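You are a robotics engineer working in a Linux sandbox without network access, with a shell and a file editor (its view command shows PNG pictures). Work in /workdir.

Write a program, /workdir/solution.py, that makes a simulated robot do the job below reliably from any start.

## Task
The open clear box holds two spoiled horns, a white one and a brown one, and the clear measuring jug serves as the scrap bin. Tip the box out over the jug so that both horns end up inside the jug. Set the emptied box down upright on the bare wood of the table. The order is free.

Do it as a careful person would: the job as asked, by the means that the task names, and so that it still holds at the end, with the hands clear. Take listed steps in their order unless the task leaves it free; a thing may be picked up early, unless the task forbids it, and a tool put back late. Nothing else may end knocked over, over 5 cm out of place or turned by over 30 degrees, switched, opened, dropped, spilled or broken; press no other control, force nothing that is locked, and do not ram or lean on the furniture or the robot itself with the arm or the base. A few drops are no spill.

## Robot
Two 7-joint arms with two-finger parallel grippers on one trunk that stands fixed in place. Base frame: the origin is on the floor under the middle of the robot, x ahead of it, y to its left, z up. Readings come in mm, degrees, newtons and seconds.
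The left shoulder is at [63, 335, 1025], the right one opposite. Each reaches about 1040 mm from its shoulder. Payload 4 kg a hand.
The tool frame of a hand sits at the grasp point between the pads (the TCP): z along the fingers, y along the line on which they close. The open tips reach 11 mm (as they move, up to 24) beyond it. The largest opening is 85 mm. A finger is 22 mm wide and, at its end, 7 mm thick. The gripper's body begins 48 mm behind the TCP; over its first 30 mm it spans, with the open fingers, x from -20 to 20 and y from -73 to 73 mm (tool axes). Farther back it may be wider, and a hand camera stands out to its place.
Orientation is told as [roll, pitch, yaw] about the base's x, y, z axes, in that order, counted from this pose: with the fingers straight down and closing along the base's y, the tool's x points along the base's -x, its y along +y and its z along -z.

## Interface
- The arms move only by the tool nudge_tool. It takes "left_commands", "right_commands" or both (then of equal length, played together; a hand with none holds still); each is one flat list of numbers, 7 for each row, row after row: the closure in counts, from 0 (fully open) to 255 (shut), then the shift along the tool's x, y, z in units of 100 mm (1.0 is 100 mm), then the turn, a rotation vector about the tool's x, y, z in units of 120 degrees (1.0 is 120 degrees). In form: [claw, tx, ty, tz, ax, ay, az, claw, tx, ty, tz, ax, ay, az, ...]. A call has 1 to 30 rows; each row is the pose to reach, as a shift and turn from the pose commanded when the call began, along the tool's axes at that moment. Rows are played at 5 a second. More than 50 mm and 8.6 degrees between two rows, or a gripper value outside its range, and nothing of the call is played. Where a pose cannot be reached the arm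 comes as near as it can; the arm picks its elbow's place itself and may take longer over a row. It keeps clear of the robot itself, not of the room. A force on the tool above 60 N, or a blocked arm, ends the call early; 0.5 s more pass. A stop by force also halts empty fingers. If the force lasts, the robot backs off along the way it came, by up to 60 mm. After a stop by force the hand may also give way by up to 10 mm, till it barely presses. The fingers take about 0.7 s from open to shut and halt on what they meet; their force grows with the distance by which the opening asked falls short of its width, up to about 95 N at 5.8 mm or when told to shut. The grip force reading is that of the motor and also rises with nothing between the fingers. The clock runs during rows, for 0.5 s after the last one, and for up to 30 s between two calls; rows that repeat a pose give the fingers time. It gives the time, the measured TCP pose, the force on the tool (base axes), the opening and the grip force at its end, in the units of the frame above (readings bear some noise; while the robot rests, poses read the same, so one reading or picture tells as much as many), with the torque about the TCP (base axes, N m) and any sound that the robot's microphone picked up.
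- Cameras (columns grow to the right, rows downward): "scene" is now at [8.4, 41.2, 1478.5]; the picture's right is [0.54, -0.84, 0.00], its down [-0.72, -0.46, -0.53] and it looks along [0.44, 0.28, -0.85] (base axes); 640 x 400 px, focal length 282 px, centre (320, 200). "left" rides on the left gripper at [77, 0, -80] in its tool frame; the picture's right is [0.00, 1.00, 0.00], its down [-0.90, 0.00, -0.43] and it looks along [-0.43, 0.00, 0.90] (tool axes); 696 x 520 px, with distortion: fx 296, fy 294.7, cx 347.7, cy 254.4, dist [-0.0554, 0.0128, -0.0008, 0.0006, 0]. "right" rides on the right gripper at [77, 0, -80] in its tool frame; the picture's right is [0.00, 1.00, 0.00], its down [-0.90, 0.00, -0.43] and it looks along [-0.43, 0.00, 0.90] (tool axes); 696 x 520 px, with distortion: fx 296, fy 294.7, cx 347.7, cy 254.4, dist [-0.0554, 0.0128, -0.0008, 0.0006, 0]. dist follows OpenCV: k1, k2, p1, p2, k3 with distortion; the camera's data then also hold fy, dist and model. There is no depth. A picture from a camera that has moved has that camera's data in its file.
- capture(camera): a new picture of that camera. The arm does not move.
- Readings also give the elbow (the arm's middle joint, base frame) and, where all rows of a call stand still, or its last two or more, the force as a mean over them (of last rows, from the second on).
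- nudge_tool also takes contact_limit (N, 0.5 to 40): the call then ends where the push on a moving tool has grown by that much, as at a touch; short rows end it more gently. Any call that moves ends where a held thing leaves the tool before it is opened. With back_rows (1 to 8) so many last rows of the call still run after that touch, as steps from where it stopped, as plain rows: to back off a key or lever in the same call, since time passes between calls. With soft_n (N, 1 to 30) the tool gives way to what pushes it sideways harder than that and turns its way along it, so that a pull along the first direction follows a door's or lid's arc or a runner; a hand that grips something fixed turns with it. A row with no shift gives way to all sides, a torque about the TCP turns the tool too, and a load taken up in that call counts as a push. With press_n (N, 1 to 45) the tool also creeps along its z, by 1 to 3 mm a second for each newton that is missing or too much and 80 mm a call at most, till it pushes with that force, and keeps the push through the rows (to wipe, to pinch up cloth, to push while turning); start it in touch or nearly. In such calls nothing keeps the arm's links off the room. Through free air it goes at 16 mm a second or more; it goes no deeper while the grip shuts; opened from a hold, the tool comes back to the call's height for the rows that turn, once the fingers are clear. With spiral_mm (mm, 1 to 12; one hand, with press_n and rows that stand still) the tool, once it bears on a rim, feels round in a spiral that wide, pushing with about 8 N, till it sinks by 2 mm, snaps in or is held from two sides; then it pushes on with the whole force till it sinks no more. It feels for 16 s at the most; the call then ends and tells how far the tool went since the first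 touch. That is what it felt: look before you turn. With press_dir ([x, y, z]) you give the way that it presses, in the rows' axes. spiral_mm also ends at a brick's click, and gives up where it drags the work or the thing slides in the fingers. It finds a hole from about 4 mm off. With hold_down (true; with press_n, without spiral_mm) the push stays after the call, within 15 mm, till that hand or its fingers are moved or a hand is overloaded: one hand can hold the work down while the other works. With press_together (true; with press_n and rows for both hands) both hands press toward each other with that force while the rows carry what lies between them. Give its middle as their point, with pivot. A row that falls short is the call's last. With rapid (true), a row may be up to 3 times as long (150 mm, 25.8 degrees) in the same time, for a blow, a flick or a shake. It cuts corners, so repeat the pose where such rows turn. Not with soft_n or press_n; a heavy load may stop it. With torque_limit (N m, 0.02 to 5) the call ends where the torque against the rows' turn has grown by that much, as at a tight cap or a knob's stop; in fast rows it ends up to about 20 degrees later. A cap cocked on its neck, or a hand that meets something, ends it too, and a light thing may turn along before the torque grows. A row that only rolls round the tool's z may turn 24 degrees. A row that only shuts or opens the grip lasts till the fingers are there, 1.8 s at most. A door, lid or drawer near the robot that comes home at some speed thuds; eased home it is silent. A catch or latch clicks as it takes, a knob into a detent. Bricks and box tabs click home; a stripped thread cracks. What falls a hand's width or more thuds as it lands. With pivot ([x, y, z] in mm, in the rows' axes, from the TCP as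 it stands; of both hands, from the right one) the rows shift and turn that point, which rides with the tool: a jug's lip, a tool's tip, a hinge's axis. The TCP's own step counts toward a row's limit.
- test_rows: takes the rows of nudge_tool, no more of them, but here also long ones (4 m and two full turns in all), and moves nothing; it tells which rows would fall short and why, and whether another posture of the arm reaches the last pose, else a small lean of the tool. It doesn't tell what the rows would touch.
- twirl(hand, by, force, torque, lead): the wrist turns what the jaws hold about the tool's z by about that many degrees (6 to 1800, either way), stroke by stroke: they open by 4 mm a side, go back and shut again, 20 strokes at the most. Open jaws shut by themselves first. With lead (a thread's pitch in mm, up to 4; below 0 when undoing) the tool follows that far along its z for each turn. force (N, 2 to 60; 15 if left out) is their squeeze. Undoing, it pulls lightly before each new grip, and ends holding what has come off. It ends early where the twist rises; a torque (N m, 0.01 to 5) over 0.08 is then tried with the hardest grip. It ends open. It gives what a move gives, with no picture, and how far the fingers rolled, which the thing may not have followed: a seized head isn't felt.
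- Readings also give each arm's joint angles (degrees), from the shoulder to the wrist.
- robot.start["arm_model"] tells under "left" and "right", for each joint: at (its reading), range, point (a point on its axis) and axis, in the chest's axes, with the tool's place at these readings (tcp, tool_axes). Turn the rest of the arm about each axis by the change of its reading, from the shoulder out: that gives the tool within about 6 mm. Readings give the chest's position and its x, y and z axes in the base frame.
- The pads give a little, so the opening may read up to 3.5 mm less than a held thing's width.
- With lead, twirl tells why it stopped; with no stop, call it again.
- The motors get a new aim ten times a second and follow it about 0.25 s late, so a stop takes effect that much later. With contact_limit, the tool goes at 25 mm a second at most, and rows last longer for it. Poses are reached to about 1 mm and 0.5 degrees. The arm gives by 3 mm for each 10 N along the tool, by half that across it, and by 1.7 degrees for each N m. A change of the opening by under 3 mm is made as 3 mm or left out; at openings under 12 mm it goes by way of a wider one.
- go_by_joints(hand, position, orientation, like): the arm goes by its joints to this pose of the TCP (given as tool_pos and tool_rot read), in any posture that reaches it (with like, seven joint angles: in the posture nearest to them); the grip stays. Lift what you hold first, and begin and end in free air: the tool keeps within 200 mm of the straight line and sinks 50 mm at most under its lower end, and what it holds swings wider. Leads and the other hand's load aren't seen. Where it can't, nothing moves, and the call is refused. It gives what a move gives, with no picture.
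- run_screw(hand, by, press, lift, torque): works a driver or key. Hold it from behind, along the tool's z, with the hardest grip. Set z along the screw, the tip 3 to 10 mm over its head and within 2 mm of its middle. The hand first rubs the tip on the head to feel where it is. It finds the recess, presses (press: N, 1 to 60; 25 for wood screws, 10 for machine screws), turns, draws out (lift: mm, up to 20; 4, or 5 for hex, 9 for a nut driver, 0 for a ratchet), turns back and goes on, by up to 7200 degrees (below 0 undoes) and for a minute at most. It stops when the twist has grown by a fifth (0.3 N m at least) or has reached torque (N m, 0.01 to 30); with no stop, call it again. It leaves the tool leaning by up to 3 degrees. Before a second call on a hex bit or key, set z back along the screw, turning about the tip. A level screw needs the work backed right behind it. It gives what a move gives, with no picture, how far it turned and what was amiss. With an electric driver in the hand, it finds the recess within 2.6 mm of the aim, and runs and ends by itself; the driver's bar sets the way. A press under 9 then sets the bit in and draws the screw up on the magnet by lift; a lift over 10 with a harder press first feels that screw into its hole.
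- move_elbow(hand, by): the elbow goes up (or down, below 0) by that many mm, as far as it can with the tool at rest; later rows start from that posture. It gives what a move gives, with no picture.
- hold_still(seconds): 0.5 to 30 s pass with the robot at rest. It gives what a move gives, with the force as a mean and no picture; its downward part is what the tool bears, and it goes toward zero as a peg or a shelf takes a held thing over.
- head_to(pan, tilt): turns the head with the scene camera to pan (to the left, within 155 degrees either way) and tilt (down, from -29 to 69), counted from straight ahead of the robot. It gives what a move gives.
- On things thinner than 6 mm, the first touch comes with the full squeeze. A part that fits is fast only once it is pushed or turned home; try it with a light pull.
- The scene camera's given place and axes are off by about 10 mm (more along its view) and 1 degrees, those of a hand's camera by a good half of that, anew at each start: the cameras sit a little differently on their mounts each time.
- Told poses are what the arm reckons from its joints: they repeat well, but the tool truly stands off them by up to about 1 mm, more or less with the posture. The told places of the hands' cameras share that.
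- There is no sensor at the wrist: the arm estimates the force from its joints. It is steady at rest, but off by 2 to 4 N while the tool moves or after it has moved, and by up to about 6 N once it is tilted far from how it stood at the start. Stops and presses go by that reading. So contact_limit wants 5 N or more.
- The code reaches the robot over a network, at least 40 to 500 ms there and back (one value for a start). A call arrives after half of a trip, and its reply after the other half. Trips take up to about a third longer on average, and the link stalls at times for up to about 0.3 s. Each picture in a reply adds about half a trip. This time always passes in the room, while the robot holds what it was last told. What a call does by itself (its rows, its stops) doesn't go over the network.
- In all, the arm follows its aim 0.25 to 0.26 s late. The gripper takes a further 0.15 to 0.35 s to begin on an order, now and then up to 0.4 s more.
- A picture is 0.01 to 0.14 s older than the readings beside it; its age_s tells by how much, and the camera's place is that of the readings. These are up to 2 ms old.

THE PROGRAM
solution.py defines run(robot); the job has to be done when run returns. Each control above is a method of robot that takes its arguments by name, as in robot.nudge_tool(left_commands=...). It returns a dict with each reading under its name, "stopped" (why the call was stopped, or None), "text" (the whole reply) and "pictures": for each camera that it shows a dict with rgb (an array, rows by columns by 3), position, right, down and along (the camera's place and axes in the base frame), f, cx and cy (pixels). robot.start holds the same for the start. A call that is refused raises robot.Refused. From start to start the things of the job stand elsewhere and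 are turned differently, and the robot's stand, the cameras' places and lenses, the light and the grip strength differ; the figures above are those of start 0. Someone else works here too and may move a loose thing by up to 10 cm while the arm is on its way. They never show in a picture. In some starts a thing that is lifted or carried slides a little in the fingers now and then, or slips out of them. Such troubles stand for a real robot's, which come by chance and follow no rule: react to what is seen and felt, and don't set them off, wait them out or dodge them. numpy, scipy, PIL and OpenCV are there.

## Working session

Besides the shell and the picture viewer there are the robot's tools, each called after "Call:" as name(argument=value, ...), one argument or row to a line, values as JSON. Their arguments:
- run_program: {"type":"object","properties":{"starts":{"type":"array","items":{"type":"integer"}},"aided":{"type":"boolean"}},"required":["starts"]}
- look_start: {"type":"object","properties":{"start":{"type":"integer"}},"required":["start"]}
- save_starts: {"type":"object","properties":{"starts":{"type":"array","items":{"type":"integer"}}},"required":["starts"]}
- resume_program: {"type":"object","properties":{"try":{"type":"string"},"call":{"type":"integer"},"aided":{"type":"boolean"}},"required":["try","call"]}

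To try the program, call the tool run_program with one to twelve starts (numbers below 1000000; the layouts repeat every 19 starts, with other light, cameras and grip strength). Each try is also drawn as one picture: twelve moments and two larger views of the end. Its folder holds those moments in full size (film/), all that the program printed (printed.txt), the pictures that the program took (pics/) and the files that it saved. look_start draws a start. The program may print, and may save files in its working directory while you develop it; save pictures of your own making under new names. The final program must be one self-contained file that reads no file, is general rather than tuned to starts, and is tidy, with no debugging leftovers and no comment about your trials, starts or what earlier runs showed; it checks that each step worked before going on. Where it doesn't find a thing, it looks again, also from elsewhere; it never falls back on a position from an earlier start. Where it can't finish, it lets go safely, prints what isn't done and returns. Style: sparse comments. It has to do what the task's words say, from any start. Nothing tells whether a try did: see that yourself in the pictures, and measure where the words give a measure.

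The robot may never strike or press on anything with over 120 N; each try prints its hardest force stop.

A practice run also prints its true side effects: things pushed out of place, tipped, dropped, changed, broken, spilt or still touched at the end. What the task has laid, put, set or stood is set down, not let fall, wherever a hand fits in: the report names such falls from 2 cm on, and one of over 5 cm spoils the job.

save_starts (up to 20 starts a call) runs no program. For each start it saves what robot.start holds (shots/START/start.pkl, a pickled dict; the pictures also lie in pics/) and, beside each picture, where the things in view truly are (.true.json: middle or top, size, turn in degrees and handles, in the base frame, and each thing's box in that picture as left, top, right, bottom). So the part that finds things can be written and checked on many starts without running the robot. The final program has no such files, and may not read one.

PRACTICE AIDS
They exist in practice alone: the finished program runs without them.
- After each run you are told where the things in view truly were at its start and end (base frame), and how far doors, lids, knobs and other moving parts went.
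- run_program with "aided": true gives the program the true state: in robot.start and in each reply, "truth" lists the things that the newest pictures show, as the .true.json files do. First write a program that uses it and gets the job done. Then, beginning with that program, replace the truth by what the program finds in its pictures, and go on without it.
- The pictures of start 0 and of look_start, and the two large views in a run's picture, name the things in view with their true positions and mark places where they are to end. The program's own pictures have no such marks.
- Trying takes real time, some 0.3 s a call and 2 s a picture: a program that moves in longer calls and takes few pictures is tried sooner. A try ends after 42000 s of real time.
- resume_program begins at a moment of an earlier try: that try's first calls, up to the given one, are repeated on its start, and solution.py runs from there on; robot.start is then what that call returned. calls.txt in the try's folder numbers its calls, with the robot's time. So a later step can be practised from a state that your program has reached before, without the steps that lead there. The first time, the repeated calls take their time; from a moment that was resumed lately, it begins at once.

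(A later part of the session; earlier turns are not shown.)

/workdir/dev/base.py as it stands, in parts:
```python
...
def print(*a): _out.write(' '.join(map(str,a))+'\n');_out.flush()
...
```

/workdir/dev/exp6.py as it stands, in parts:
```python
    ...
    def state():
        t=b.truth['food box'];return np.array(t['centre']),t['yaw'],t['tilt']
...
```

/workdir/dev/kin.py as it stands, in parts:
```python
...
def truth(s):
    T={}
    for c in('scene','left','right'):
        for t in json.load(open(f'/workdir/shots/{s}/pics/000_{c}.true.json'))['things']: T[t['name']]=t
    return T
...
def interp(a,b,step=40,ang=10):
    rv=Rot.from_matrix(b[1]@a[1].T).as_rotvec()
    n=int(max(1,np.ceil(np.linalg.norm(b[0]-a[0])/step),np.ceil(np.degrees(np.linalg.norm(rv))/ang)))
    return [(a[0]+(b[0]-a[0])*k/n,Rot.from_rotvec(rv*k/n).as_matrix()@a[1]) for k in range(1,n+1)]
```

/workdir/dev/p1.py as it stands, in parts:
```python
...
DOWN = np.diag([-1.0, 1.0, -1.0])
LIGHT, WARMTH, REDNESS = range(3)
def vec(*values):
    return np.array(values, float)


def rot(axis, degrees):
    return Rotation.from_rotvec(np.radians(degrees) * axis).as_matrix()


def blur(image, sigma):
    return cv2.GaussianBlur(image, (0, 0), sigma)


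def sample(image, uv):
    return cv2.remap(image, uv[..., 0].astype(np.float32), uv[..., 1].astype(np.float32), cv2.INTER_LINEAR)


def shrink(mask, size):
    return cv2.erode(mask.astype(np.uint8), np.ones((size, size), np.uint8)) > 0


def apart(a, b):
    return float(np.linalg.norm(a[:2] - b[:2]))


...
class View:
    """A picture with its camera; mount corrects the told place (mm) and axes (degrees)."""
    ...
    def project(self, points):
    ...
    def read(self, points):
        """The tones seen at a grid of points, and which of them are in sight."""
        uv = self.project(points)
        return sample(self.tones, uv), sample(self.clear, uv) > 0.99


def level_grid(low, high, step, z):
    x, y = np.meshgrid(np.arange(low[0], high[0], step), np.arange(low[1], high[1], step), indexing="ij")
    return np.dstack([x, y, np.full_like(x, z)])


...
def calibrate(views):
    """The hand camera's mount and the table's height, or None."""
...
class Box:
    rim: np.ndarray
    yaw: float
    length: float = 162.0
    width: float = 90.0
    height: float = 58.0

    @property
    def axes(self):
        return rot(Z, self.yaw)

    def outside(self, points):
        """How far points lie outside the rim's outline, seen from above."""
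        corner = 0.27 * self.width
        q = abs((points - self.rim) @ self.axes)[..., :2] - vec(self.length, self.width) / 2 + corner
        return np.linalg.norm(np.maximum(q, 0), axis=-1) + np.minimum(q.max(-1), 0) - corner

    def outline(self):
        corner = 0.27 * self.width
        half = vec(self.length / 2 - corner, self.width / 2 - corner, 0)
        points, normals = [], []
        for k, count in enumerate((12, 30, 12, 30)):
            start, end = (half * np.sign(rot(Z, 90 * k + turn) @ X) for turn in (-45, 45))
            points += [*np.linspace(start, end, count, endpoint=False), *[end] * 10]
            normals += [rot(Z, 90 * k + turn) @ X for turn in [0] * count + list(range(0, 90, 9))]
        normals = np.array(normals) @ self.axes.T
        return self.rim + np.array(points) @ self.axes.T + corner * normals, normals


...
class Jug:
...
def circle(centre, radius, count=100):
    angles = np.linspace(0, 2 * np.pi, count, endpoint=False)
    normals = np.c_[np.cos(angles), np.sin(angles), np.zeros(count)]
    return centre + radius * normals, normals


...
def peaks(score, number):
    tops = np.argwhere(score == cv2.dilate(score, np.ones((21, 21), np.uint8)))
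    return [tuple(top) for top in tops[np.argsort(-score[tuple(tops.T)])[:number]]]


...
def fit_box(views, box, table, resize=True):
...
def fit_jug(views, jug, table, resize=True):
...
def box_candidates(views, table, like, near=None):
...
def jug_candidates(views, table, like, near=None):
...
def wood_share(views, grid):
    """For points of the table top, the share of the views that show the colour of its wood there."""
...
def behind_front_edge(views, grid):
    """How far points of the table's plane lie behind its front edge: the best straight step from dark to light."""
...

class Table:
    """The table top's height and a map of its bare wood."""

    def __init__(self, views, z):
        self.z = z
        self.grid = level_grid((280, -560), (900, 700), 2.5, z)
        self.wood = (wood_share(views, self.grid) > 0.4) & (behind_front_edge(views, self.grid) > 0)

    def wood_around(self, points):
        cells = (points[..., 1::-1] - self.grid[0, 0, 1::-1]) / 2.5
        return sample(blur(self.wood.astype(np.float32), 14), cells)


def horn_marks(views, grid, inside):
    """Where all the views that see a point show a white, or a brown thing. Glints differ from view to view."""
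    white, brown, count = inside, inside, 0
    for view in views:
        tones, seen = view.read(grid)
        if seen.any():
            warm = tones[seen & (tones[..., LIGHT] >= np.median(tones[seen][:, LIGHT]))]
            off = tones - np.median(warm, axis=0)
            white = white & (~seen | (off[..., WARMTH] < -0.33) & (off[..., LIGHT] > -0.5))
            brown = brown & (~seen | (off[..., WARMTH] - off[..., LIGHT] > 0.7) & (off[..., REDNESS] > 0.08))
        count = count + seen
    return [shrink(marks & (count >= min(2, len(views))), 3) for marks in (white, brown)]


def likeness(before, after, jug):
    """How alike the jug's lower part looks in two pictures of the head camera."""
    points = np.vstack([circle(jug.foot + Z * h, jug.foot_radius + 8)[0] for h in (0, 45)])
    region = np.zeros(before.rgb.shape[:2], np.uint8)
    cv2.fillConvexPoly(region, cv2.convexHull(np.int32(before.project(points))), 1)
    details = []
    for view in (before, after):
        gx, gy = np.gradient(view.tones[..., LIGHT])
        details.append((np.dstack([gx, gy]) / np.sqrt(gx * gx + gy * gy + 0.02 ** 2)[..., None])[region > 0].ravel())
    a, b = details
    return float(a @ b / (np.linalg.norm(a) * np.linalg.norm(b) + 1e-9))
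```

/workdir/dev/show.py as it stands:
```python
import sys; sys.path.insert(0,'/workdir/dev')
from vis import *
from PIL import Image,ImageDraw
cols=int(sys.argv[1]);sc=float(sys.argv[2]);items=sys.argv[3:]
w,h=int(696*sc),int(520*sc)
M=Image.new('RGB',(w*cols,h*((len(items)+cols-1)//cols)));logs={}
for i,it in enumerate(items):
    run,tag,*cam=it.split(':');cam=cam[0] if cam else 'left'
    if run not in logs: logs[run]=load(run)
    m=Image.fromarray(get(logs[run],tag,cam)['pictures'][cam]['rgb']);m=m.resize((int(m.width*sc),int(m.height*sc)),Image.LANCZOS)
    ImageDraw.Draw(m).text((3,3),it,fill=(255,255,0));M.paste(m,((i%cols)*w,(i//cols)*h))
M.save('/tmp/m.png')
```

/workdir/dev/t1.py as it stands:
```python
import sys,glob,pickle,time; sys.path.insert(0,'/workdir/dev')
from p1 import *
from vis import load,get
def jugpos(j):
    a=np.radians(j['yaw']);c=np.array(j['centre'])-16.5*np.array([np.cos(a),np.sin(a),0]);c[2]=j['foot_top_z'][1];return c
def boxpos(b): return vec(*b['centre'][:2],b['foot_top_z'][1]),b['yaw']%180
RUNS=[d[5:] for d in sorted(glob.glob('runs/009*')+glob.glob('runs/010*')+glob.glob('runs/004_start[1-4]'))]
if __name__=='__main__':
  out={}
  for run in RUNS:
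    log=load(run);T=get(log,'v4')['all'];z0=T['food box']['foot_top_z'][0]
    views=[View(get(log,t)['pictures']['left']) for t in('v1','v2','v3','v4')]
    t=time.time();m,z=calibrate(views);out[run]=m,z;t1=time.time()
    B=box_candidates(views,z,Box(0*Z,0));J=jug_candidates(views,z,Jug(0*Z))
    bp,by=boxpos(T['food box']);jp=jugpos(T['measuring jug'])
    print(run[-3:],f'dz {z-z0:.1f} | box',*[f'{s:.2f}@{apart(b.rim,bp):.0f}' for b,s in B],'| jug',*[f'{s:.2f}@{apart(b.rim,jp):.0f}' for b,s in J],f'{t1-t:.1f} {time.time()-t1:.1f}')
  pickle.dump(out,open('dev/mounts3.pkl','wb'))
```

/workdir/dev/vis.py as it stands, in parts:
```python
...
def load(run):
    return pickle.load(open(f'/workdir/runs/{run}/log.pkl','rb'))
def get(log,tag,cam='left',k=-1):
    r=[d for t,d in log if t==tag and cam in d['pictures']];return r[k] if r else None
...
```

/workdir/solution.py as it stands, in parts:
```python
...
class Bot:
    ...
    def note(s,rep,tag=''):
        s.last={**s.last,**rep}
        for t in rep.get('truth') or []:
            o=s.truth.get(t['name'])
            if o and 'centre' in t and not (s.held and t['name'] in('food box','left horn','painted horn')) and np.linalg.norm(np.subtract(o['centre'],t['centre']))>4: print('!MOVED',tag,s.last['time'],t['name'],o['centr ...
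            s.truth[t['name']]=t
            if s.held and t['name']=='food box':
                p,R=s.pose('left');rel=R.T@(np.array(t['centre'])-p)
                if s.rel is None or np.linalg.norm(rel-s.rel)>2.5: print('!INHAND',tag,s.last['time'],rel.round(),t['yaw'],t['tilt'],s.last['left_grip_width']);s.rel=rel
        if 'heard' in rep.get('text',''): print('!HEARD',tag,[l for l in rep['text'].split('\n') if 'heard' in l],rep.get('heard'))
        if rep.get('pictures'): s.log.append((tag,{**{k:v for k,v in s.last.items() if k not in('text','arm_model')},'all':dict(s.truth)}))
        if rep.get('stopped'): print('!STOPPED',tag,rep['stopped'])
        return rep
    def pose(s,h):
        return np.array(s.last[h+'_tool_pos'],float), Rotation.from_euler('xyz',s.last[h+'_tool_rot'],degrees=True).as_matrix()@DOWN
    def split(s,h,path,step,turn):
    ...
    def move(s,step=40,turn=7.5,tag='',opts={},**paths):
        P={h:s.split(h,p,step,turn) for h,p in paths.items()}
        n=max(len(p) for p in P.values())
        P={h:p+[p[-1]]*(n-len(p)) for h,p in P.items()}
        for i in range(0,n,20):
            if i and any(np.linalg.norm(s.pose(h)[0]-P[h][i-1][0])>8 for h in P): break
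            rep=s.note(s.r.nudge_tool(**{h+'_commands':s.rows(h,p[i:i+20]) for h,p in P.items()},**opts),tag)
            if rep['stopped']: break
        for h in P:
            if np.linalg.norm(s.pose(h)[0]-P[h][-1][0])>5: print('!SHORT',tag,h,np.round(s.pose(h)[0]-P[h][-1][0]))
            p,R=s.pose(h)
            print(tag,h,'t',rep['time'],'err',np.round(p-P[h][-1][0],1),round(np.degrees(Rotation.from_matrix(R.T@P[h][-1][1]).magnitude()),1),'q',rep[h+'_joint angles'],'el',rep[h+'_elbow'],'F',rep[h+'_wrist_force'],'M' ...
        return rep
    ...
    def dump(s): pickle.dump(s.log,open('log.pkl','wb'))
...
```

View /tmp/m.png

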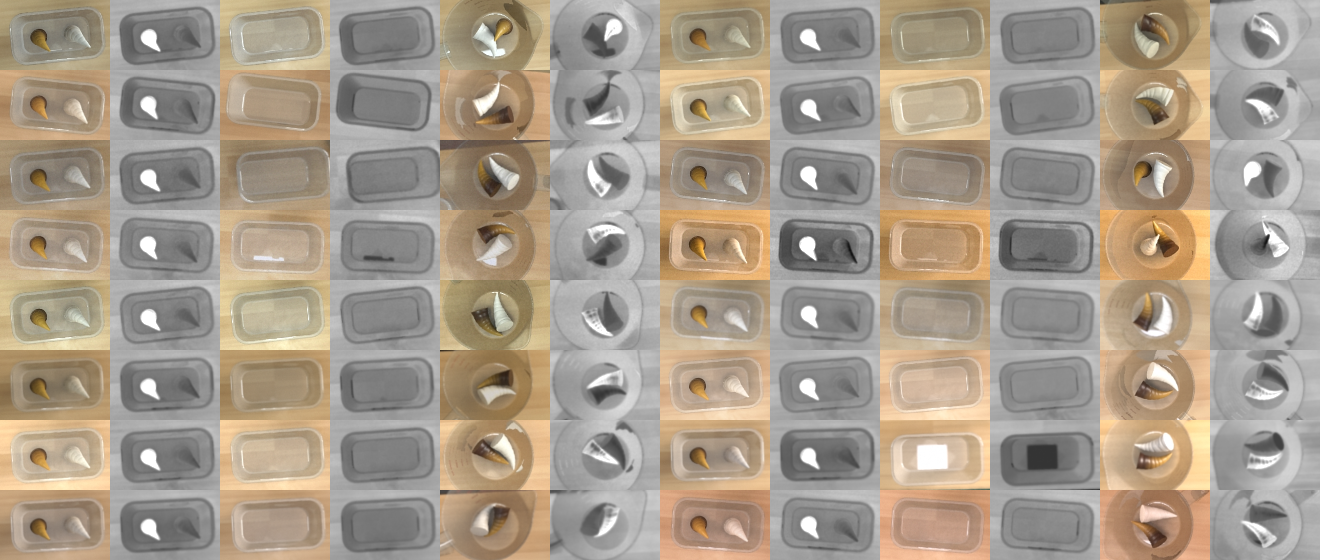

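```bash
cd /workdir; cat > dev/t6.py <<'E'
import sys; sys.path.insert(0,'/workdir/dev')
from t1 import *
M=pickle.load(open('dev/mounts3.pkl','rb'));ims=[]
for run in RUNS[4:]:
    if '103' in run: continue
    log=load(run);m,z=M[run];T=get(log,'v4')['all']
    W={t:View(get(log,t)['pictures']['left'],m) for t in('v1','v2','v3','v4','over','pre','shut')}
    views=[W[t] for t in('v1','v2','v3','v4')];tb=Table(views,z)
    bp,by=boxpos(T['food box'])
    b,sh=fit_box([W[t] for t in('v3','v4','over')],Box(bp,by),tb);o=[run[-3:]]
    J=box_candidates([W['pre']],tb,b,b.rim);o+=[f'B{J[0][1]:.2f}@{apart(J[0][0].rim,b.rim):.0f}/{J[1][1]:.2f}']
    for t in('pre','shut'):
        o+=['|']
        for d in(0,-40,-20,20,40):
            b0=replace(b,rim=b.rim+b.axes[:,0]*d);b2,s=fit_box([W[t]],b0,tb,False);e=(b2.rim-b0.rim)@b.axes
            o+=[f'{s[0]*100:.0f}({e[0]:.0f},{e[1]:.0f})']
    print(*o)
    v=W['shut'];im=np.dstack([np.clip(128+(v.tones[...,1]-np.median(v.tones[:200,:,1]))*400,0,255).astype(np.uint8)]*3)
    for u in v.project(b.outline()[0]).astype(int): cv2.circle(im,tuple(map(int,u)),2,(0,0,255),-1)
    ims.append(cv2.resize(im[100:440,:440],None,fx=.6,fy=.6,interpolation=cv2.INTER_AREA))
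cv2.imwrite('/tmp/m.png',np.vstack([np.hstack(ims[i:i+5]) for i in(0,5)]))
E
python3 dev/t6.py
```

```text
100 B0.63@3/0.49 | 63(-1,-0) 43(12,-0) 44(6,-0) 47(-2,-1) 39(1,-1) | 18(-10,-8) 16(-6,-6) 10(-11,-3) 4(-0,3) 4(-8,-1)
101 B0.59@0/0.43 | 78(-0,-1) 40(9,-1) 59(6,-1) 50(-1,-1) 47(3,-1) | 54(-2,-2) 38(6,-2) 32(-3,-2) 30(2,-0) 28(3,-3)
102 B0.69@6/0.39 | 92(-2,2) 39(7,1) 58(4,2) 57(4,2) 54(-10,2) | 32(-5,-6) 20(2,-7) 20(-3,-7) 18(-18,4) 12(-5,4)
104 B0.66@0/0.38 | 61(0,-0) 30(14,-1) 39(7,-1) 47(8,-1) 37(-8,-1) | 56(-2,-2) 40(7,-2) 36(-2,-2) 28(-3,-1) 16(-2,1)
105 B0.45@3/0.40 | 75(0,-0) 47(7,-0) 59(5,-0) 54(2,-0) 42(3,0) | 60(-2,3) 26(6,2) 36(-1,3) 52(-6,2) 28(-6,5)
106 B0.65@3/0.40 | 97(-0,0) 47(8,0) 57(-1,0) 63(-11,0) 48(-13,-0) | 66(-0,0) 43(6,-0) 50(-3,-0) 28(6,-0) 18(-5,0)
107 B0.53@2/0.42 | 79(-0,-1) 41(7,-1) 59(4,-1) 54(-2,-1) 46(1,-1) | 34(-4,-2) 10(3,0) 22(-6,1) 18(9,-3) 20(-9,-3)
108 B0.69@2/0.43 | 86(-0,-0) 47(3,-1) 59(1,-1) 58(-2,-1) 50(-2,-0) | 58(-4,3) 36(3,2) 20(8,7) 28(11,5) 30(-7,4)
109 B0.50@2/0.38 | 91(-1,0) 54(11,0) 60(10,0) 51(8,-0) 48(-8,-0) | 50(-1,-7) 40(6,-7) 32(0,-7) 22(8,-6) 16(-3,-7)
110 B0.65@0/0.40 | 62(0,0) 30(7,1) 43(12,0) 41(2,0) 37(-12,-0) | 40(-3,-5) 28(-0,-4) 30(3,-5) 16(3,-13) 20(8,-20)
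111 B0.49@50/0.47 | 61(-0,-0) 42(9,0) 48(-5,0) 45(-0,-1) 37(-6,-1) | 22(-2,-1) 26(4,-5) 12(-7,-7) 18(-2,3) 14(-7,8)
112 B0.66@2/0.36 | 100(0,0) 53(10,0) 57(0,0) 62(-16,0) 53(-9,-0) | 52(-1,-6) 42(-2,-7) 40(9,-7) 22(9,-6) 16(-3,-6)
113 B0.64@2/0.37 | 92(-1,-0) 39(7,-1) 50(5,-0) 50(-2,-0) 50(3,0) | 50(-4,1) 24(6,-0) 36(-4,1) 18(1,-12) 24(-2,-4)
114 B0.46@121/0.43 | 69(0,-1) 46(5,-0) 57(3,-0) 55(-2,-1) 51(-7,-0) | 59(-2,-1) 26(3,-2) 31(-4,-0) 12(3,-7) 16(10,4)
122 B0.63@2/0.36 | 73(0,-0) 30(13,-0) 40(6,-0) 36(-10,-0) 32(-1,-1) | 68(-0,-4) 43(4,-5) 39(-2,-4) 30(-0,-4) 22(-6,-6)
```

View /tmp/m.png

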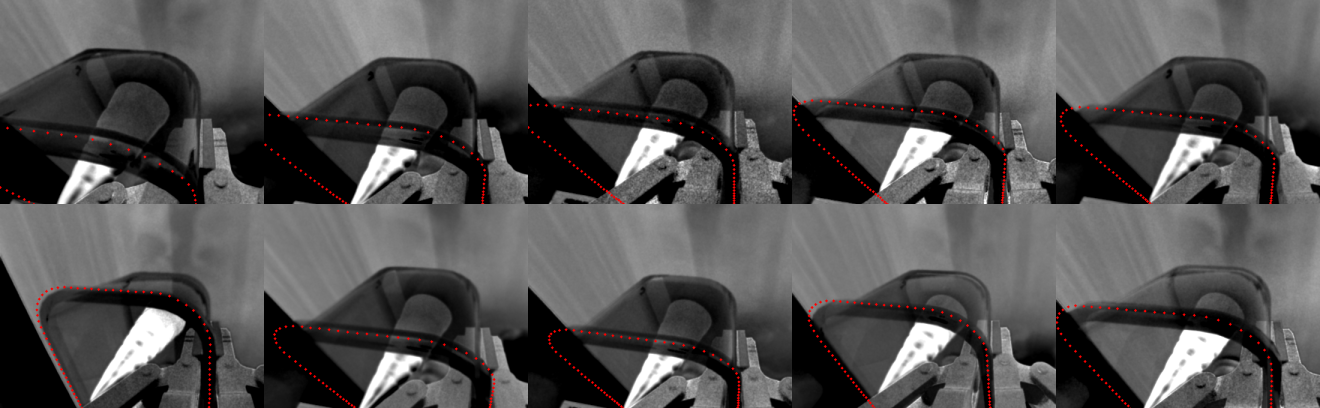

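```bash
cd /workdir; grep '#T' runs/006_start18/out.txt | sed -n '1p;9p' | cut -c1-420
python3 - <<'E'
s=open('/workdir/dev/p1.py').read()
s=s[:s.index('class Table:')]
s+='''class Table:
    """The table top's height and a map of its bare wood."""

    def __init__(self, views, z):
        self.z = z
        self.grid = level_grid((280, -560), (900, 700), 2.5, z)
        self.wood = (wood_share(views, self.grid) > 0.2) & (behind_front_edge(views, self.grid) > 0)

    def _look_up(self, image, points):
        return sample(image, (points[..., 1::-1] - self.grid[0, 0, 1::-1]) / 2.5)

    def wood_around(self, points):
        return self._look_up(blur(self.wood.astype(np.float32), 14), points)

    def fill_under(self, box):
        """What the box hides is wood if wood lies all round it."""
        outside = box.outside(self.grid)
        if self.wood[(outside > 20) & (outside < 35)].mean() > 0.95:
            self.wood |= outside <= 20

    def margins(self, box, places):
        """How much bare wood would be left round the box at each of these places."""
        room = 2.5 * cv2.distanceTransform(self.wood.astype(np.uint8), cv2.DIST_L2, 5)
        spine = np.linspace(-0.5, 0.5, 9)[:, None] * (box.length - box.width) * box.axes[:, 0]
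        return self._look_up(room, places[:, None] + spine).min(1) - box.width / 2

    def free_place(self, box, jug, wanted):
        places = level_grid(wanted - 200, wanted + 201, 10, box.rim[2]).reshape(-1, 3)
        from_jug = box.outside(jug.rim - places + box.rim) - jug.reach
        lack = np.maximum(25 - self.margins(box, places), 0) + np.maximum(10 - from_jug, 0)
        return replace(box, rim=places[np.argmin(np.linalg.norm(places - wanted, axis=1) + 20 * lack)])


def end_offset(view, box):
    """How far the box's right end lies from where it should, along the box; None if it doesn't show."""
    rim_end = box.rim - box.axes[:, 0] * box.length / 2
    shown = view.place + (rim_end - view.place) * (1 + box.height / (view.place[2] - rim_end[2]))
    expected = min((shown - box.rim) @ box.axes[:, 0], 9 - box.length / 2)
    strip = level_grid((expected - 45, -15), (expected + 22, 16), 1, -box.height)
    tones, seen = view.read(box.rim + strip @ box.axes.T)
    along, warmth = strip[seen.all(1), 0, 0], np.median(tones[seen.all(1), :, WARMTH], axis=1)
    steps = [(warmth[:k].mean() - warmth[k:k + 12].mean(), along[k]) for k in range(8, len(along) - 8)]
    fall, where = max(steps, default=(0, 0))
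    return where - expected if fall > 0.06 else None


def horn_marks(views, grid, inside):
    """Where all the views show something white, and something brown. Glints differ from view to view."""
    white, brown = inside, inside
    for view in views:
        tones, seen = view.read(grid)
        around = tones[seen & ~inside]
        if len(around) < 100:
            continue
        off = tones - np.median(around[around[:, LIGHT] > np.percentile(around[:, LIGHT], 80) - 0.3], axis=0)
        white = white & (~seen | (off[..., WARMTH] < -0.2) & (off[..., LIGHT] > -0.3))
        brown = brown & (~seen | (off[..., WARMTH] - off[..., LIGHT] > 0.5))
    return {"white": shrink(white, 3), "brown": shrink(brown, 3)}


def horns_in_jug(views, jug):
    grid = level_grid(jug.rim - 110, jug.rim + 110, 2, jug.foot[2] + 22)
    marks = horn_marks(views, grid, np.linalg.norm((grid - jug.rim)[..., :2], axis=2) < jug.foot_radius + 2)
    return {name: 4 * int(mask.sum()) for name, mask in marks.items()}


def jug_shift(before, after, jug):
    """How far the jug has gone between two pictures of the head camera, and how good that match is (0 to 1)."""
    grid = level_grid(jug.rim - 200, jug.rim + 201, 2.5, jug.foot[2] + 20)
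    fields = []
    for view in (before, after):
        slope = np.dstack(np.gradient(view.read(grid)[0][..., LIGHT]))
        fields.append(slope / np.sqrt((slope ** 2).sum(2, keepdims=True) + 0.018 ** 2))
    middle = np.s_[52:-52, 52:-52]
    disc = np.float32(np.linalg.norm((grid - jug.rim)[middle][..., :2], axis=2) < jug.foot_radius + 14)
    pattern = fields[0][middle] * disc[..., None]
    energy = cv2.matchTemplate((fields[1] ** 2).sum(2), disc, cv2.TM_CCORR) * (pattern ** 2).sum()
    score = cv2.matchTemplate(fields[1], pattern, cv2.TM_CCORR) / np.sqrt(np.maximum(energy, 1e-6))
    top = peaks(score, 1)[0]
    return vec(top[0] - 52, top[1] - 52, 0) * 2.5, float(score[top])
'''
s=s.replace('''    @property
    def foot(self):
        return self.rim - Z * self.height
''','''    @property
    def foot(self):
        return self.rim - Z * self.height

    @property
    def reach(self):
        """From the axis to the far side of the handle."""
        return 1.78 * self.radius
''')
open('/workdir/dev/p1.py','w').write(s)
E
cat > dev/t7.py <<'E'
import sys; sys.path.insert(0,'/workdir/dev')
from t1 import *
M=pickle.load(open('dev/mounts3.pkl','rb'));ims=[]
for run in RUNS[4:]:
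    log=load(run);m,z=M[run];T=get(log,'v4')['all']
    W={t:View(get(log,t)['pictures']['left'],m) for t in('v1','v2','v3','v4','over','pre','shut','j1','j2','j3')}
    views=[W[t] for t in('v1','v2','v3','v4')];tb=Table(views,z)
    bp,by=boxpos(T['food box']);j=Jug(jugpos(T['measuring jug'])-Z*0)
    b,sh=fit_box([W[t] for t in('v3','v4','over')],Box(bp,by),tb);o=[run[-3:]]
    for t in('pre','shut'):
        o+=['|']
        for d in(0,-70,-40,-20,20,40,70):
            e=end_offset(W[t],replace(b,rim=b.rim+b.axes[:,0]*d));o+=['-' if e is None else f'{e:.0f}']
    tb.fill_under(b);o+=[f'| m {tb.margins(b,b.rim[None])[0]:.0f}',(tb.free_place(b,j,b.rim).rim-b.rim)[:2].round()]
    o+=[*horns_in_jug([W['j1'],W['j2']],j).values(),*horns_in_jug([W['j1']],j).values(),*horns_in_jug([W['j3']],j).values()]
    d,s=jug_shift(View(get(log,'v2','scene')['pictures']['scene']),View(get(log,'tip45','scene')['pictures']['scene']),j);o+=[d[:2],f'{s:.2f}']
    print(*o)
E
python3 dev/t7.py
```

```text
#T -1 195 {'stopped': None, 'text': 'left hand would fall short: row 14, 15, 16, 17 (row 14: joint 4 at its end (1 is at the shoulder); short by 12.0 mm and 4.0 degrees; another posture of the arm reaches the last pose)', 'left hand would fall short': 'row 14, 15, 16, 17 (row 14: joint 4 at its end (1 is at the shoulder); short by 12.0 mm and 4.0 degrees; another posture of the arm reaches the last pose)', 'truth': [
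#T 1 45 {'stopped': None, 'text': 'left hand would fall short: row 17 (row 17: joint 6 at its end (1 is at the shoulder); short by 12.0 mm and 5.0 degrees; another posture of the arm reaches the last pose)', 'left hand would fall short': 'row 17 (row 17: joint 6 at its end (1 is at the shoulder); short by 12.0 mm and 5.0 degrees; another posture of the arm reaches the last pose)', 'truth': [{'name': 'left horn', 'cen
100 | 13 - - 13 0 -20 -4 | 13 - - - -9 -30 12 | m 94 [ 0. -0.] 0 0 412 0 1540 432 [0. 0.] 0.93
101 | 1 - - - 1 -19 0 | 10 - - - -18 -37 13 | m 96 [0. 0.] 0 0 0 0 1064 1092 [0. 0.] 0.95
102 | 13 - - - -1 -21 0 | 12 - - - -8 -37 13 | m 96 [ 0. -0.] 0 0 0 0 1120 1156 [0. 0.] 0.94
103 | 12 - - 11 -14 -34 -10 | 13 - - -2 -3 -23 -9 | m 90 [0. 0.] 0 0 536 0 1192 732 [ 5. 25.] 0.69
104 | 13 - - - -1 -21 -3 | 13 - - - -9 -30 -18 | m 95 [0. 0.] 0 0 0 0 1128 932 [0. 0.] 0.90
105 | 1 - - - 2 -18 1 | 10 - - - -10 -37 -5 | m 94 [ 0. -0.] 0 0 0 0 1080 992 [0. 0.] 0.97
106 | 1 - - 7 -19 -37 -10 | 13 - - 0 -1 -21 - | m 95 [ 0. -0.] 0 0 0 0 1072 792 [0. 0.] 0.97
107 | 2 - - - 5 -16 1 | 10 - - - -9 -37 13 | m 97 [0. 0.] 0 0 0 0 1084 960 [0. 0.] 0.90
108 | 13 - - - 7 -13 1 | 10 - - - -12 -37 13 | m 95 [0. 0.] 0 0 0 0 1060 640 [0. 0.] 0.97
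109 | 13 - - - -8 -28 -6 | 2 - - - 13 -2 -34 | m 97 [0. 0.] 0 0 0 0 964 1072 [0. 0.] 0.91
110 | 13 - - -4 -9 -29 -5 | 13 - - -3 13 2 -33 | m 96 [0. 0.] 0 0 0 0 960 760 [0. 0.] 0.95
111 | 2 - - - 5 -15 -1 | 10 - - - -18 -37 0 | m 90 [ 0. -0.] 0 0 0 0 616 904 [0. 0.] 0.94
112 | 8 - - -1 -12 -32 -6 | 13 - - -3 9 -12 - | m 91 [0. 0.] 0 0 248 0 1708 816 [0. 0.] 0.84
113 | 13 - - - 1 -19 -1 | 11 - - - -10 -33 13 | m 95 [0. 0.] 0 0 0 0 856 600 [0. 0.] 0.92
114 | 1 - - - 4 -16 4 | 10 - - - -12 -37 5 | m 92 [ 0. -0.] 0 0 0 0 1128 452 [0. 0.] 0.95
122 | 2 - - 8 -18 -37 -10 | 13 - - 0 -5 -25 - | m 90 [0. 0.] 0 0 196 0 1152 684 [0. 0.] 0.97
```

```bash
cd /workdir; python3 - <<'E'
s=open('/workdir/dev/p1.py').read()
a=s.index('def end_offset');b=s.index('def horn_marks')
s=s[:a]+'''def end_offset(view, box):
    """How far the box's right end is seen from where it should be, along the box."""
    rim_end = box.rim - box.axes[:, 0] * box.length / 2
    shown = view.place + (rim_end - view.place) * (1 + box.height / (view.place[2] - rim_end[2]))
    expected = min((shown - box.rim) @ box.axes[:, 0], 9 - box.length / 2)
    strip = level_grid((expected - 45, -15), (expected + 30, 16), 1, -box.height)
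    tones, seen = view.read(box.rim + strip @ box.axes.T)
    along, warmth = strip[seen.all(1), 0, 0], tones[seen.all(1), :, WARMTH].mean(1)
    for k in range(6, len(along) - 6):
        if warmth[k:k + 6].max() < np.median(warmth[max(k - 15, 0):k - 2]) - 0.05:
            return along[k] - expected
    return np.inf


'''+s[b:]
open('/workdir/dev/p1.py','w').write(s)
E
python3 dev/t7.py | cut -d'|' -f1-3
```

```text
100 | 0 inf inf 20 -20 -39 -16 | 1 inf inf 21 -19 -39 13 
101 | 0 inf inf 20 -20 -39 -16 | 1 inf inf 21 -19 -39 -8 
102 | 0 inf inf 20 -20 -39 -17 | 2 inf inf 22 -18 -39 -11 
103 | 0 inf inf inf -25 -34 -20 | 1 inf inf 23 -19 -39 -16 
104 | 1 inf inf 21 -19 -39 -15 | 1 inf inf 21 -19 -39 -19 
105 | 1 inf inf 21 -19 -39 -17 | 1 inf inf 21 -19 -39 -15 
106 | 0 inf inf inf -20 -39 -20 | 1 inf inf 21 -19 -39 inf 
107 | 1 inf inf 21 -19 -39 -15 | 1 inf inf 21 -19 -39 -4 
108 | 1 inf inf 21 -19 -39 -39 | 1 inf inf 21 -19 -39 2 
109 | 0 inf inf 20 -20 -39 -20 | 1 inf inf 21 -19 -39 -34 
110 | -24 inf 22 -4 -8 -28 -18 | 17 inf inf inf -3 -39 -34 
111 | 1 inf inf 21 -19 -39 -16 | 2 inf inf 22 -18 -38 1 
112 | 1 inf inf 21 -19 -39 -18 | 2 inf inf 22 -18 -39 -39 
113 | 1 inf inf 21 -19 -39 -16 | 1 inf inf 21 -19 -39 -11 
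114 | 0 inf inf 20 -20 -39 -16 | 1 inf inf 21 -19 -39 -11 
122 | 0 inf inf inf -20 -39 -20 | 1 inf inf 22 -19 -39 inf 
```

```bash
cd /workdir; cat > /tmp/t.py <<'E'
import sys; sys.path.insert(0,'/workdir/dev')
from t1 import *
M=pickle.load(open('dev/mounts3.pkl','rb'));run='010_start110';log=load(run);m,z=M[run];bp,by=boxpos(get(log,'v4')['all']['food box']);box=Box(bp-3*Z,by)
for t in('pre','shut'):
    v=View(get(log,t)['pictures']['left'],m);strip=level_grid((-117,-15),(-42,16),1,-58);tn,seen=v.read(box.rim+strip@box.axes.T)
    print(t,strip[seen.all(1),0,0][0],(tn[seen.all(1),:,1].mean(1)[::2]*100).round().astype(int),(tn[seen.all(1),:,0].mean(1)[::4]*100).round().astype(int))
E
python3 /tmp/t.py; python3 dev/show.py 2 0.5 010_start110:pre 010_start110:shut
```

```text
pre -117 [34 34 34 35 35 34 33 32 31 31 29 28 27 26 25 25 24 24 25 25 25 26 26 23
 20 19 19 27 27 11  2  0  1  2 17 41 53 61] [508 507 507 508 510 512 513 513 510 505 501 499 493 486 495 520 519 453
 392]
shut -117 [35 35 35 36 36 35 34 33 33 33 32 31 30 30 29 29 29 29 30 30 30 31 31 30
 21 26 26 27 25 24 22 20 18 17 20 21 22 23] [495 496 496 497 498 499 500 498 494 489 484 481 480 479 478 475 468 451
 439]
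```

View /tmp/m.png

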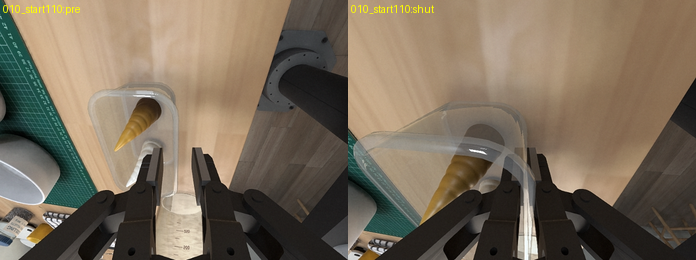

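```bash
cd /workdir; python3 - <<'E'
s=open('/workdir/dev/p1.py').read()
a=s.index('def end_offset');b=s.index('def horn_marks')
s=s[:a]+'''def end_in_place(view, box):
    """Whether the bare wood stops at the box's right end, and no sooner."""
    rim_end = box.rim - box.axes[:, 0] * box.length / 2
    shown = view.place + (rim_end - view.place) * (1 + box.height / (view.place[2] - rim_end[2]))
    expected = min((shown - box.rim) @ box.axes[:, 0], 9 - box.length / 2)
    strip = level_grid((expected - 45, -15), (expected + 12, 16), 1, -box.height)
    tones, seen = view.read(box.rim + strip @ box.axes.T)
    warmth = np.where(seen.all(1), tones[..., WARMTH].mean(1), np.nan)
    fall = np.nan_to_num(warmth[:-4] - warmth[4:])
    return fall[35:].max() > 0.03 and fall[:33].max() < 0.07


'''+s[b:]
open('/workdir/dev/p1.py','w').write(s)
t=open('/workdir/dev/t7.py').read().replace("e=end_offset(","e=end_in_place(").replace("'-' if e is None else f'{e:.0f}'","'Y' if e else '.'")
open('/workdir/dev/t7.py','w').write(t)
E
python3 dev/t7.py | cut -d'|' -f1-3 | paste - - - -
cat > dev/p2.py <<'E'


# ---------------------------------------------------------------- the arms

OPEN, NARROW, SHUT = 0, 185, 255


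class Mishap(Exception):
    """A step that didn't work."""


def turn_between(a, b):
    return Rotation.from_matrix(b @ a.T).as_rotvec(degrees=True)


def subdivide(start, path, step, turn):
    poses = []
    for (p, P), (q, Q) in zip([start, *path], path):
        twist = turn_between(P, Q)
        count = int(np.ceil(max(1, np.linalg.norm(q - p) / step, np.linalg.norm(twist) / turn)))
        poses += [(p + (q - p) * k / count, rot(twist, k / count) @ P) for k in range(1, count + 1)]
    return poses


class Arm:
    """Moves one hand through poses, each a position and a rotation matrix in the base frame."""

    def __init__(self, robot, hand):
        self.robot, self.hand, self.claw, self.state = robot, hand, OPEN, robot.start

    @property
    def pose(self):
        turn = Rotation.from_euler("xyz", self.state[self.hand + "_tool_rot"], degrees=True)
        return np.array(self.state[self.hand + "_tool_pos"], float), turn.as_matrix() @ DOWN

    @property
    def opening(self):
        return self.state[self.hand + "_grip_width"]

    def _commands(self, poses):
        p, P = self.pose
        rows = [[self.claw, *P.T @ (q - p) / 100, *P.T @ turn_between(P, Q) / 120] for q, Q in poses]
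        return {self.hand + "_commands": np.ravel(rows).tolist()}

    def reaches(self, path):
        try:
            return "fall short" not in self.robot.test_rows(**self._commands(path))["text"]
        except self.robot.Refused:
            return False

    def is_at(self, pose, mm=5, degrees=3):
        p, P = self.pose
        return np.linalg.norm(pose[0] - p) < mm and np.linalg.norm(turn_between(P, pose[1])) < degrees

    def move(self, path, step=40, turn=7.5, **options):
        """Gives whether the hand got there."""
        poses = subdivide(self.pose, path, step, turn)
        while poses:
            batch, poses = subdivide(self.pose, poses[:1], 48, 8.3) + poses[1:24], poses[24:]
            self.state = self.robot.nudge_tool(**self._commands(batch), **options)
            if self.state["stopped"] or not self.is_at(batch[-1]):
                return False
        return True

    def grip(self, claw):
        self.claw = claw
        self.move([self.pose])

    def go_by_joints(self, pose, like):
        angles = Rotation.from_matrix(pose[1] @ DOWN).as_euler("xyz", degrees=True)
        try:
            self.state = self.robot.go_by_joints(hand=self.hand, position=pose[0].tolist(),
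                                                 orientation=angles.tolist(), like=like)
        except self.robot.Refused:
            self.move([pose])


# ---------------------------------------------------------------- poses

PARKED = (vec(330, -600, 1200), rot(Z, -60) @ DOWN), [-45, 10, 0, 75, 0, 95, 150]
READY = (vec(540, 120, 1160), rot(Z, 90) @ DOWN), [25, 30, 0, 50, 0, 100, 65]
SURVEY = [((490, 380, 1130), 20, 15), ((480, 130, 1130), 25, 0), ((490, -110, 1100), 18, -5)]
SURVEY_SHIFTS = [(0, 0, 0), (70, -50, 20), (-20, 70, 50)]
WALL_DRAFT = 6.5
LIFT = 30
CARRY_TILT = 15


def looking_down(position, lean, roll):
    """A pose with the camera on the far side of the fingers, where it has a clear view."""
    return np.array(position, float), rot(X, -roll) @ rot(Y, -lean) @ rot(Z, 180) @ DOWN


@dataclass
class Grasp:
    """A deep pinch on the long wall that faces the robot. The hand leans away from the pouring end."""
    box: Box
    along: float
    lean: float

    def hand(self, rim, axes, back=0.0):
        """The tool's pose when the box's rim has this middle and these axes."""
        tool = axes @ rot(X, -WALL_DRAFT) @ rot(Y, -self.lean) @ DOWN
        return rim + axes @ vec(self.along, self.box.width / 2 - 5.5, -23) - back * tool[:, 2], tool

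    def standing(self, box, lift=0.0, back=0.0):
        return self.hand(box.rim + Z * lift, box.axes, back)

    def tipped(self, jug, heading, tilt):
        """The box's pouring lip stays a little short of the jug's axis, its lowest point clear of the rim."""
        axes = rot(Z, heading) @ rot(Y, tilt)
        sag = max(0.0, -axes[2] @ vec(-7, 0, -self.box.height - 3))
        lip = jug.rim - rot(Z, heading)[:, 0] * jug.radius / 3 + Z * (np.interp(tilt, [50, 90], [32, 17]) + sag)
        return self.hand(lip - axes[:, 0] * self.box.length / 2, axes)

    def tipping(self, jug, heading, first, last, step):
        return [self.tipped(jug, heading, tilt) for tilt in np.linspace(first, last, int(abs(last - first) / step) + 1)]

    @property
    def full_tilt(self):
        """Beyond this the wrist would come near the table."""
        return min(130, 120 + self.lean)

    def approach(self, box, jug, heading):
        """From just above the box's place to the jug: low at first, rising before the handle is near."""
        low, _ = self.standing(box, LIFT)
        over, tool = self.tipped(jug, heading, CARRY_TILT)
        clear = jug.reach + box.length / 2 + 35
        way = np.linspace(0, 1, 41)[:, None] * (over - low) * vec(1, 1, 0)
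        near = [apart(box.rim + shift, jug.rim) < clear for shift in way]
        foot = low + way[max(np.argmax(near) - 1, 0)]
        level = self.standing(box)[1]
        return [(low, level), (foot, level), (vec(*foot[:2], over[2]), tool), (over, tool)]


# ---------------------------------------------------------------- the job

class Job:
    def __init__(self, robot):
        self.robot = robot
        self.arm = Arm(robot, "left")
        self.mount, self.table, self.views = np.zeros(6), None, []
        self.box, self.jug, self.home, self.head_view = None, None, None, None
        self.missing = ["white", "brown"]
        self.surveys, self.holding = 0, False
        self.doubted = {"box": [], "jug": []}

    def picture(self, camera="left"):
        mount = self.mount if camera == "left" else np.zeros(6)
        return View(self.robot.capture(camera=camera)["pictures"][camera], mount)

    def look_from(self, *poses):
        """A picture from the first of these poses that is in reach."""
        self.arm.move([next((pose for pose in poses[:-1] if self.arm.reaches([pose])), poses[-1])])
        return self.picture()

    def survey(self):
        """Looks over the whole table, each time from other places."""
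        shift = vec(*SURVEY_SHIFTS[self.surveys % len(SURVEY_SHIFTS)])
        self.surveys += 1
        self.arm.go_by_joints(*READY)
        self.views = [self.picture()]
        self.views += [self.look_from(looking_down(shift + place, lean, roll)) for place, lean, roll in SURVEY]
        if self.table is None:
            calibration = calibrate(self.views)
            if calibration is None:
                raise Mishap("the table wasn't found")
            self.mount, height = calibration
            self.table = Table(self.views, height)

    def find(self, name, known, search, inspect):
        """Looks closely where a thing was last seen, then wherever a survey of the table suggests."""
        if known is not None and inspect(known):
            return
        for fresh in (known is not None or not self.views, True):
            if fresh:
                self.survey()
            if any(inspect(guess) for guess, score in search(self.views) if score > 0.25):
                return
        raise Mishap(f"the {name} wasn't found standing on the table")

    def inspect_jug(self, guess):
        for _ in range(3):
            x, y, z = guess.rim
            side = self.look_from(looking_down((max(x - 75, 440), y + (130 if y < 0 else -130), z + 130), 14, -8))
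            top = self.look_from(looking_down((max(x - 60, 440), y + 10, z + 150), 14, 10))
            seen, score = jug_candidates([top], self.table, guess, guess.rim)[0]
            if score < 0.42:
                return False
            if apart(seen.rim, guess.rim) < 15:
                self.jug = fit_jug([side, top], seen, self.table, resize=self.jug is None)[0]
                self.missing = [name for name, area in horns_in_jug([side, top], self.jug).items() if area < 100]
                self.head_view = self.picture("scene")
                return True
            guess = seen
        return False

    def inspect_box(self, guess):
        for _ in range(3):
            views = [self.look_from(*[(guess.rim + guess.axes @ vec(ahead, aside, 190), guess.axes @ rot(Y, lean) @ DOWN)
                                      for ahead, lean in ((40, 10), (80, 22), (130, 35))]) for aside in (120, 0)]
            seen, score = box_candidates(views[1:], self.table, guess, guess.rim)[0]
            if score < 0.55:
                return False
            box, shares = fit_box(views, seen, self.table, resize=self.box is None)
            if apart(box.rim, guess.rim) < 25 and shares.min() > 0.65:
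                self.box = replace(box, yaw=box.yaw % 180)
                if self.home is None:
                    self.home = box.rim
                    self.table.fill_under(box)
                return True
            guess = seen
        return False

    def look(self):
        if self.table is None:
            self.survey()
        self.find("jug", self.jug, lambda views: jug_candidates(views, self.table, self.jug or Jug(0 * Z)),
                  self.inspect_jug)
        self.find("box", self.box, lambda views: box_candidates(views, self.table, self.box or Box(0 * Z, 0)),
                  self.inspect_box)

    def trust(self, name, place):
        """A quick check that has twice doubted a place which a close look then bore out is set aside."""
        return sum(apart(place, earlier) < 5 for earlier in self.doubted[name]) >= 2

    def plan_pour(self):
        for along, lean in ((-30, 15), (-30, 8), (-30, 0), (-15, 0)):
            grasp = Grasp(self.box, along, lean)
            entry = [grasp.standing(self.box, back=95), grasp.standing(self.box)]
            if self.arm.reaches(entry):
                for heading in (90, 75, 105, 60, 45):
                    tipping = grasp.tipping(self.jug, heading, 30, grasp.full_tilt, 10)
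                    if self.arm.reaches(entry + grasp.approach(self.box, self.jug, heading) + tipping):
                        return grasp, heading
        return None

    def take(self, grasp):
        arm, box = self.arm, self.box
        above = grasp.standing(box, back=80)
        arm.claw = NARROW
        if not arm.move([(above[0] + 40 * Z, above[1]), above] if arm.reaches([(above[0] + 40 * Z, above[1])])
                        else [above]):
            raise Mishap("the hand didn't get above the box")
        view = self.picture()
        seen, shares = fit_box([view], box, self.table, resize=False)
        self.confirm_box(shares[0] > 0.4 and apart(seen.rim, box.rim) < 5 and end_in_place(view, box))
        if not arm.move([grasp.standing(box)], step=15, contact_limit=12):
            raise Mishap("the fingers met something on their way into the box")
        arm.grip(SHUT)
        if not 2.5 < arm.opening < 6.6:
            raise Mishap("the fingers didn't close flat on the box's wall")
        self.confirm_box(end_in_place(self.picture(), box))
        self.holding = True

    def confirm_box(self, in_place):
        if not in_place and not self.trust("box", self.box.rim):
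            self.doubted["box"].append(self.box.rim)
            raise Mishap("the box is no longer where it was")

    def carry(self, path, **pace):
        arrived = self.arm.move(path, **pace)
        if self.arm.opening < 2:
            self.holding = False
            raise Mishap("the box slipped out of the fingers")
        return arrived

    def jug_stayed(self):
        shift, match = jug_shift(self.head_view, self.picture("scene"), self.jug)
        if np.linalg.norm(shift) < 8 and match > 0.55 or self.trust("jug", self.jug.rim):
            return True
        self.doubted["jug"].append(self.jug.rim)
        if match > 0.4:
            self.jug = replace(self.jug, rim=self.jug.rim + shift)
        return False

    def pour(self, grasp, heading):
        """Tips the held box out over the jug, if all is as planned, and brings it back to the table."""
        arm, jug, first_opening = self.arm, self.jug, self.arm.opening
        route = grasp.approach(self.box, jug, heading)
        ready = self.carry(route[:1], step=15) and self.carry(route[1:] + [grasp.tipped(jug, heading, 20)], step=30)
        if ready and self.jug_stayed() and arm.opening < first_opening + 1.2:
            tipping = grasp.tipping(jug, heading, 22.5, grasp.full_tilt, 2.5)
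            self.carry(tipping + tipping[-1:] * 4)
            reached = np.argmin([np.linalg.norm(turn_between(arm.pose[1], tool)) for _, tool in tipping])
            self.carry(tipping[reached::-2] + route[-1:])
        place = self.table.free_place(self.box, self.jug, self.box.rim)
        back = grasp.approach(place, self.jug, heading)[2::-1]
        self.carry(back if arm.pose[0][2] > back[0][0][2] - 30 else back[2:], step=30)
        self.set_down(grasp, place)

    def shift_box(self, wanted):
        """Carries the box, just above the table, to bare wood near a wanted place."""
        place = self.table.free_place(self.box, self.jug, wanted)
        for along, lean in ((-30, 8), (-15, 0), (0, -12), (15, -25)):
            grasp = Grasp(self.box, along, lean)
            route = [grasp.standing(self.box, LIFT), grasp.standing(place, LIFT)]
            if self.arm.reaches([grasp.standing(self.box, back=95), grasp.standing(self.box), *route]):
                self.take(grasp)
                self.carry(route, step=20)
                return self.set_down(grasp, place)
        raise Mishap("the box is out of reach")

    def set_down(self, grasp, place):
        arm = self.arm
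        if not self.carry([grasp.standing(place, LIFT)]):
            raise Mishap("the box couldn't be brought over its place")
        for _ in range(3):
            self.carry([grasp.standing(place, -5)], step=4, contact_limit=10)
            if arm.pose[0][2] < grasp.standing(place, 16)[0][2]:
                break
        self.box = place
        self.let_go()

    def let_go(self):
        """Draws the fingers off the box's wall. A box still held is first lowered till it stands."""
        arm = self.arm
        if arm.claw == OPEN:
            return
        self.holding = False
        arm.grip(NARROW)
        p, P = arm.pose
        arm.move([(p - 80 * P[:, 2], P)])
        arm.claw = OPEN
        p, P = arm.pose
        arm.move([(vec(p[0] - 20, p[1] + 30, max(p[2], self.table.z + 230)), P)])

    def undone(self):
        items = [f"the {name} horn isn't in the jug" for name in self.missing]
        if self.box is None or self.table.margins(self.box, self.box.rim[None])[0] < 0:
            items.append("the box doesn't stand on the bare wood")
        return items

    def work(self):
        """One step towards the goal, from what was just seen."""
        plan = self.plan_pour() if self.missing else None
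        if plan:
            self.take(plan[0])
            self.pour(*plan)
        elif self.missing:
            self.shift_box(self.box.rim + vec(-20, 100, 0))
        else:
            self.shift_box(self.home)

    def run(self):
        self.robot.head_to(pan=15, tilt=50)
        Arm(self.robot, "right").go_by_joints(*PARKED)
        trouble = []
        for rounds_left in range(7, -1, -1):
            try:
                self.look()
                trouble = self.undone()
                if not trouble or not rounds_left:
                    break
                self.work()
            except (Mishap, self.robot.Refused) as mishap:
                print(f"Setback: {mishap}.")
                trouble = [*self.undone(), str(mishap)]
                self.let_go()
        print(f"Not done: {'; '.join(trouble)}." if trouble else
              "Done: both horns are in the jug and the box stands upright on the bare wood.")


def run(robot):
    Job(robot).run()
E
cat > dev/dbg.py <<'E'


import pickle as _pk, traceback as _tb
_out=open('out.txt','w');_log=[]
def _p(*a): _out.write(' '.join(map(str,a))+'\n');_out.flush()
np.set_printoptions(precision=1,suppress=True,linewidth=200)
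class _Spy:
    def __init__(s,r): s.r=r;s.start=r.start;s.Refused=r.Refused;s.last=dict(r.start);s.truth={}
    def __getattr__(s,n):
        def f(**k):
            rep=getattr(s.r,n)(**k);import sys;fr=sys._getframe(1);who=[]
            while fr and len(who)<4:
                if fr.f_code.co_name not in('move','picture','carry','look_from','<listcomp>','<genexpr>','run','find','look','work'): who.append(fr.f_code.co_name)
                fr=fr.f_back
            who='<'.join(who[:2])
            if n=='test_rows':
                if 'short' in rep['text']: _p('  test',who,rep['text'][:110])
                return rep
            s.last.update(rep)
            for t in rep.get('truth') or []:
                o=s.truth.get(t['name'])
                if o and 'centre' in t and t['name'] in('food box','measuring jug') and s.last['left_grip_width']>15 and np.linalg.norm(np.subtract(o['centre'],t['centre']))>4: _p('!MOVED',t['name'],o['centre'],o['yaw'],'->',t['centre'],t['yaw'],t['tilt'])
                s.truth[t['name']]=t
            if n=='capture': _log.append((who,{**{k:v for k,v in s.last.items() if k not in('text','arm_model')},'all':dict(s.truth)}));_p('  pic',len(_log)-1,who,k['camera'])
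            elif 'left_tool_pos' in rep: _p(n[:5],who,rep['time'],rep['left_tool_pos'],rep['left_tool_rot'],'w',rep['left_grip_width'],'F',rep['left_wrist_force'],'q',[round(q) for q in rep['left_joint angles']],('!HEARD '+str(rep['heard'])) if rep.get('heard') else '',('!STOP '+rep['stopped'][:90]) if rep.get('stopped') else '')
            return rep
        return f
def _watch(name,show):
    f=globals()[name]
    def g(*a,**k):
        r=f(*a,**k);_p('#',name,show(r));return r
    globals()[name]=g
_watch('calibrate',lambda r:r)
for _n in('box_candidates','jug_candidates'): _watch(_n,lambda r:[(b.rim[:2].round().tolist(),round(float(s),2)) for b,s in r])
_watch('fit_box',lambda r:(r[0].rim,np.array([r[0].yaw,r[0].length,r[0].width,r[0].height]),(r[1]*100).round()))
_watch('fit_jug',lambda r:(r[0].rim,np.array([r[0].radius,r[0].foot_radius,r[0].height]),(r[1]*100).round().ravel()))
for _n in('horns_in_jug','jug_shift','end_in_place'): _watch(_n,lambda r:r)
_print=print
def print(*a): _print(*a);_p('!PRINT',*a)
def run(robot):
    try: Job(_Spy(robot)).run()
    except BaseException: _p(_tb.format_exc());raise
    finally: _pk.dump(_log,open('log.pkl','wb'))
E
cat dev/p1.py dev/p2.py dev/dbg.py > solution.py; python3 -m py_compile solution.py
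```

```text
100 | Y . . . . . Y | Y . . . . . . 	101 | Y . . . . . Y | Y . . . . . Y 	102 | Y . . . . . . | Y . . . . . . 	103 | Y . . . . . . | Y . . . . . Y 
104 | Y . . . . . Y | Y . . . . . . 	105 | Y . . . . . . | Y . . . . . . 	106 | Y . . . . . . | Y . . . . . . 	107 | Y . . . . . . | Y . . . . . Y 
108 | Y . . . . . . | Y . . . . . Y 	109 | Y . . . . . . | Y . . . . . . 	110 | Y . . Y Y . . | Y . . . . . . 	111 | Y . . . . . . | Y . . . . . Y 
112 | Y . . . . . . | Y . . . . . . 	113 | Y . . . . . Y | Y . . . . . . 	114 | Y . . . . . . | Y . . . . . . 	122 | Y . . . . . . | Y . . . . . . 
```

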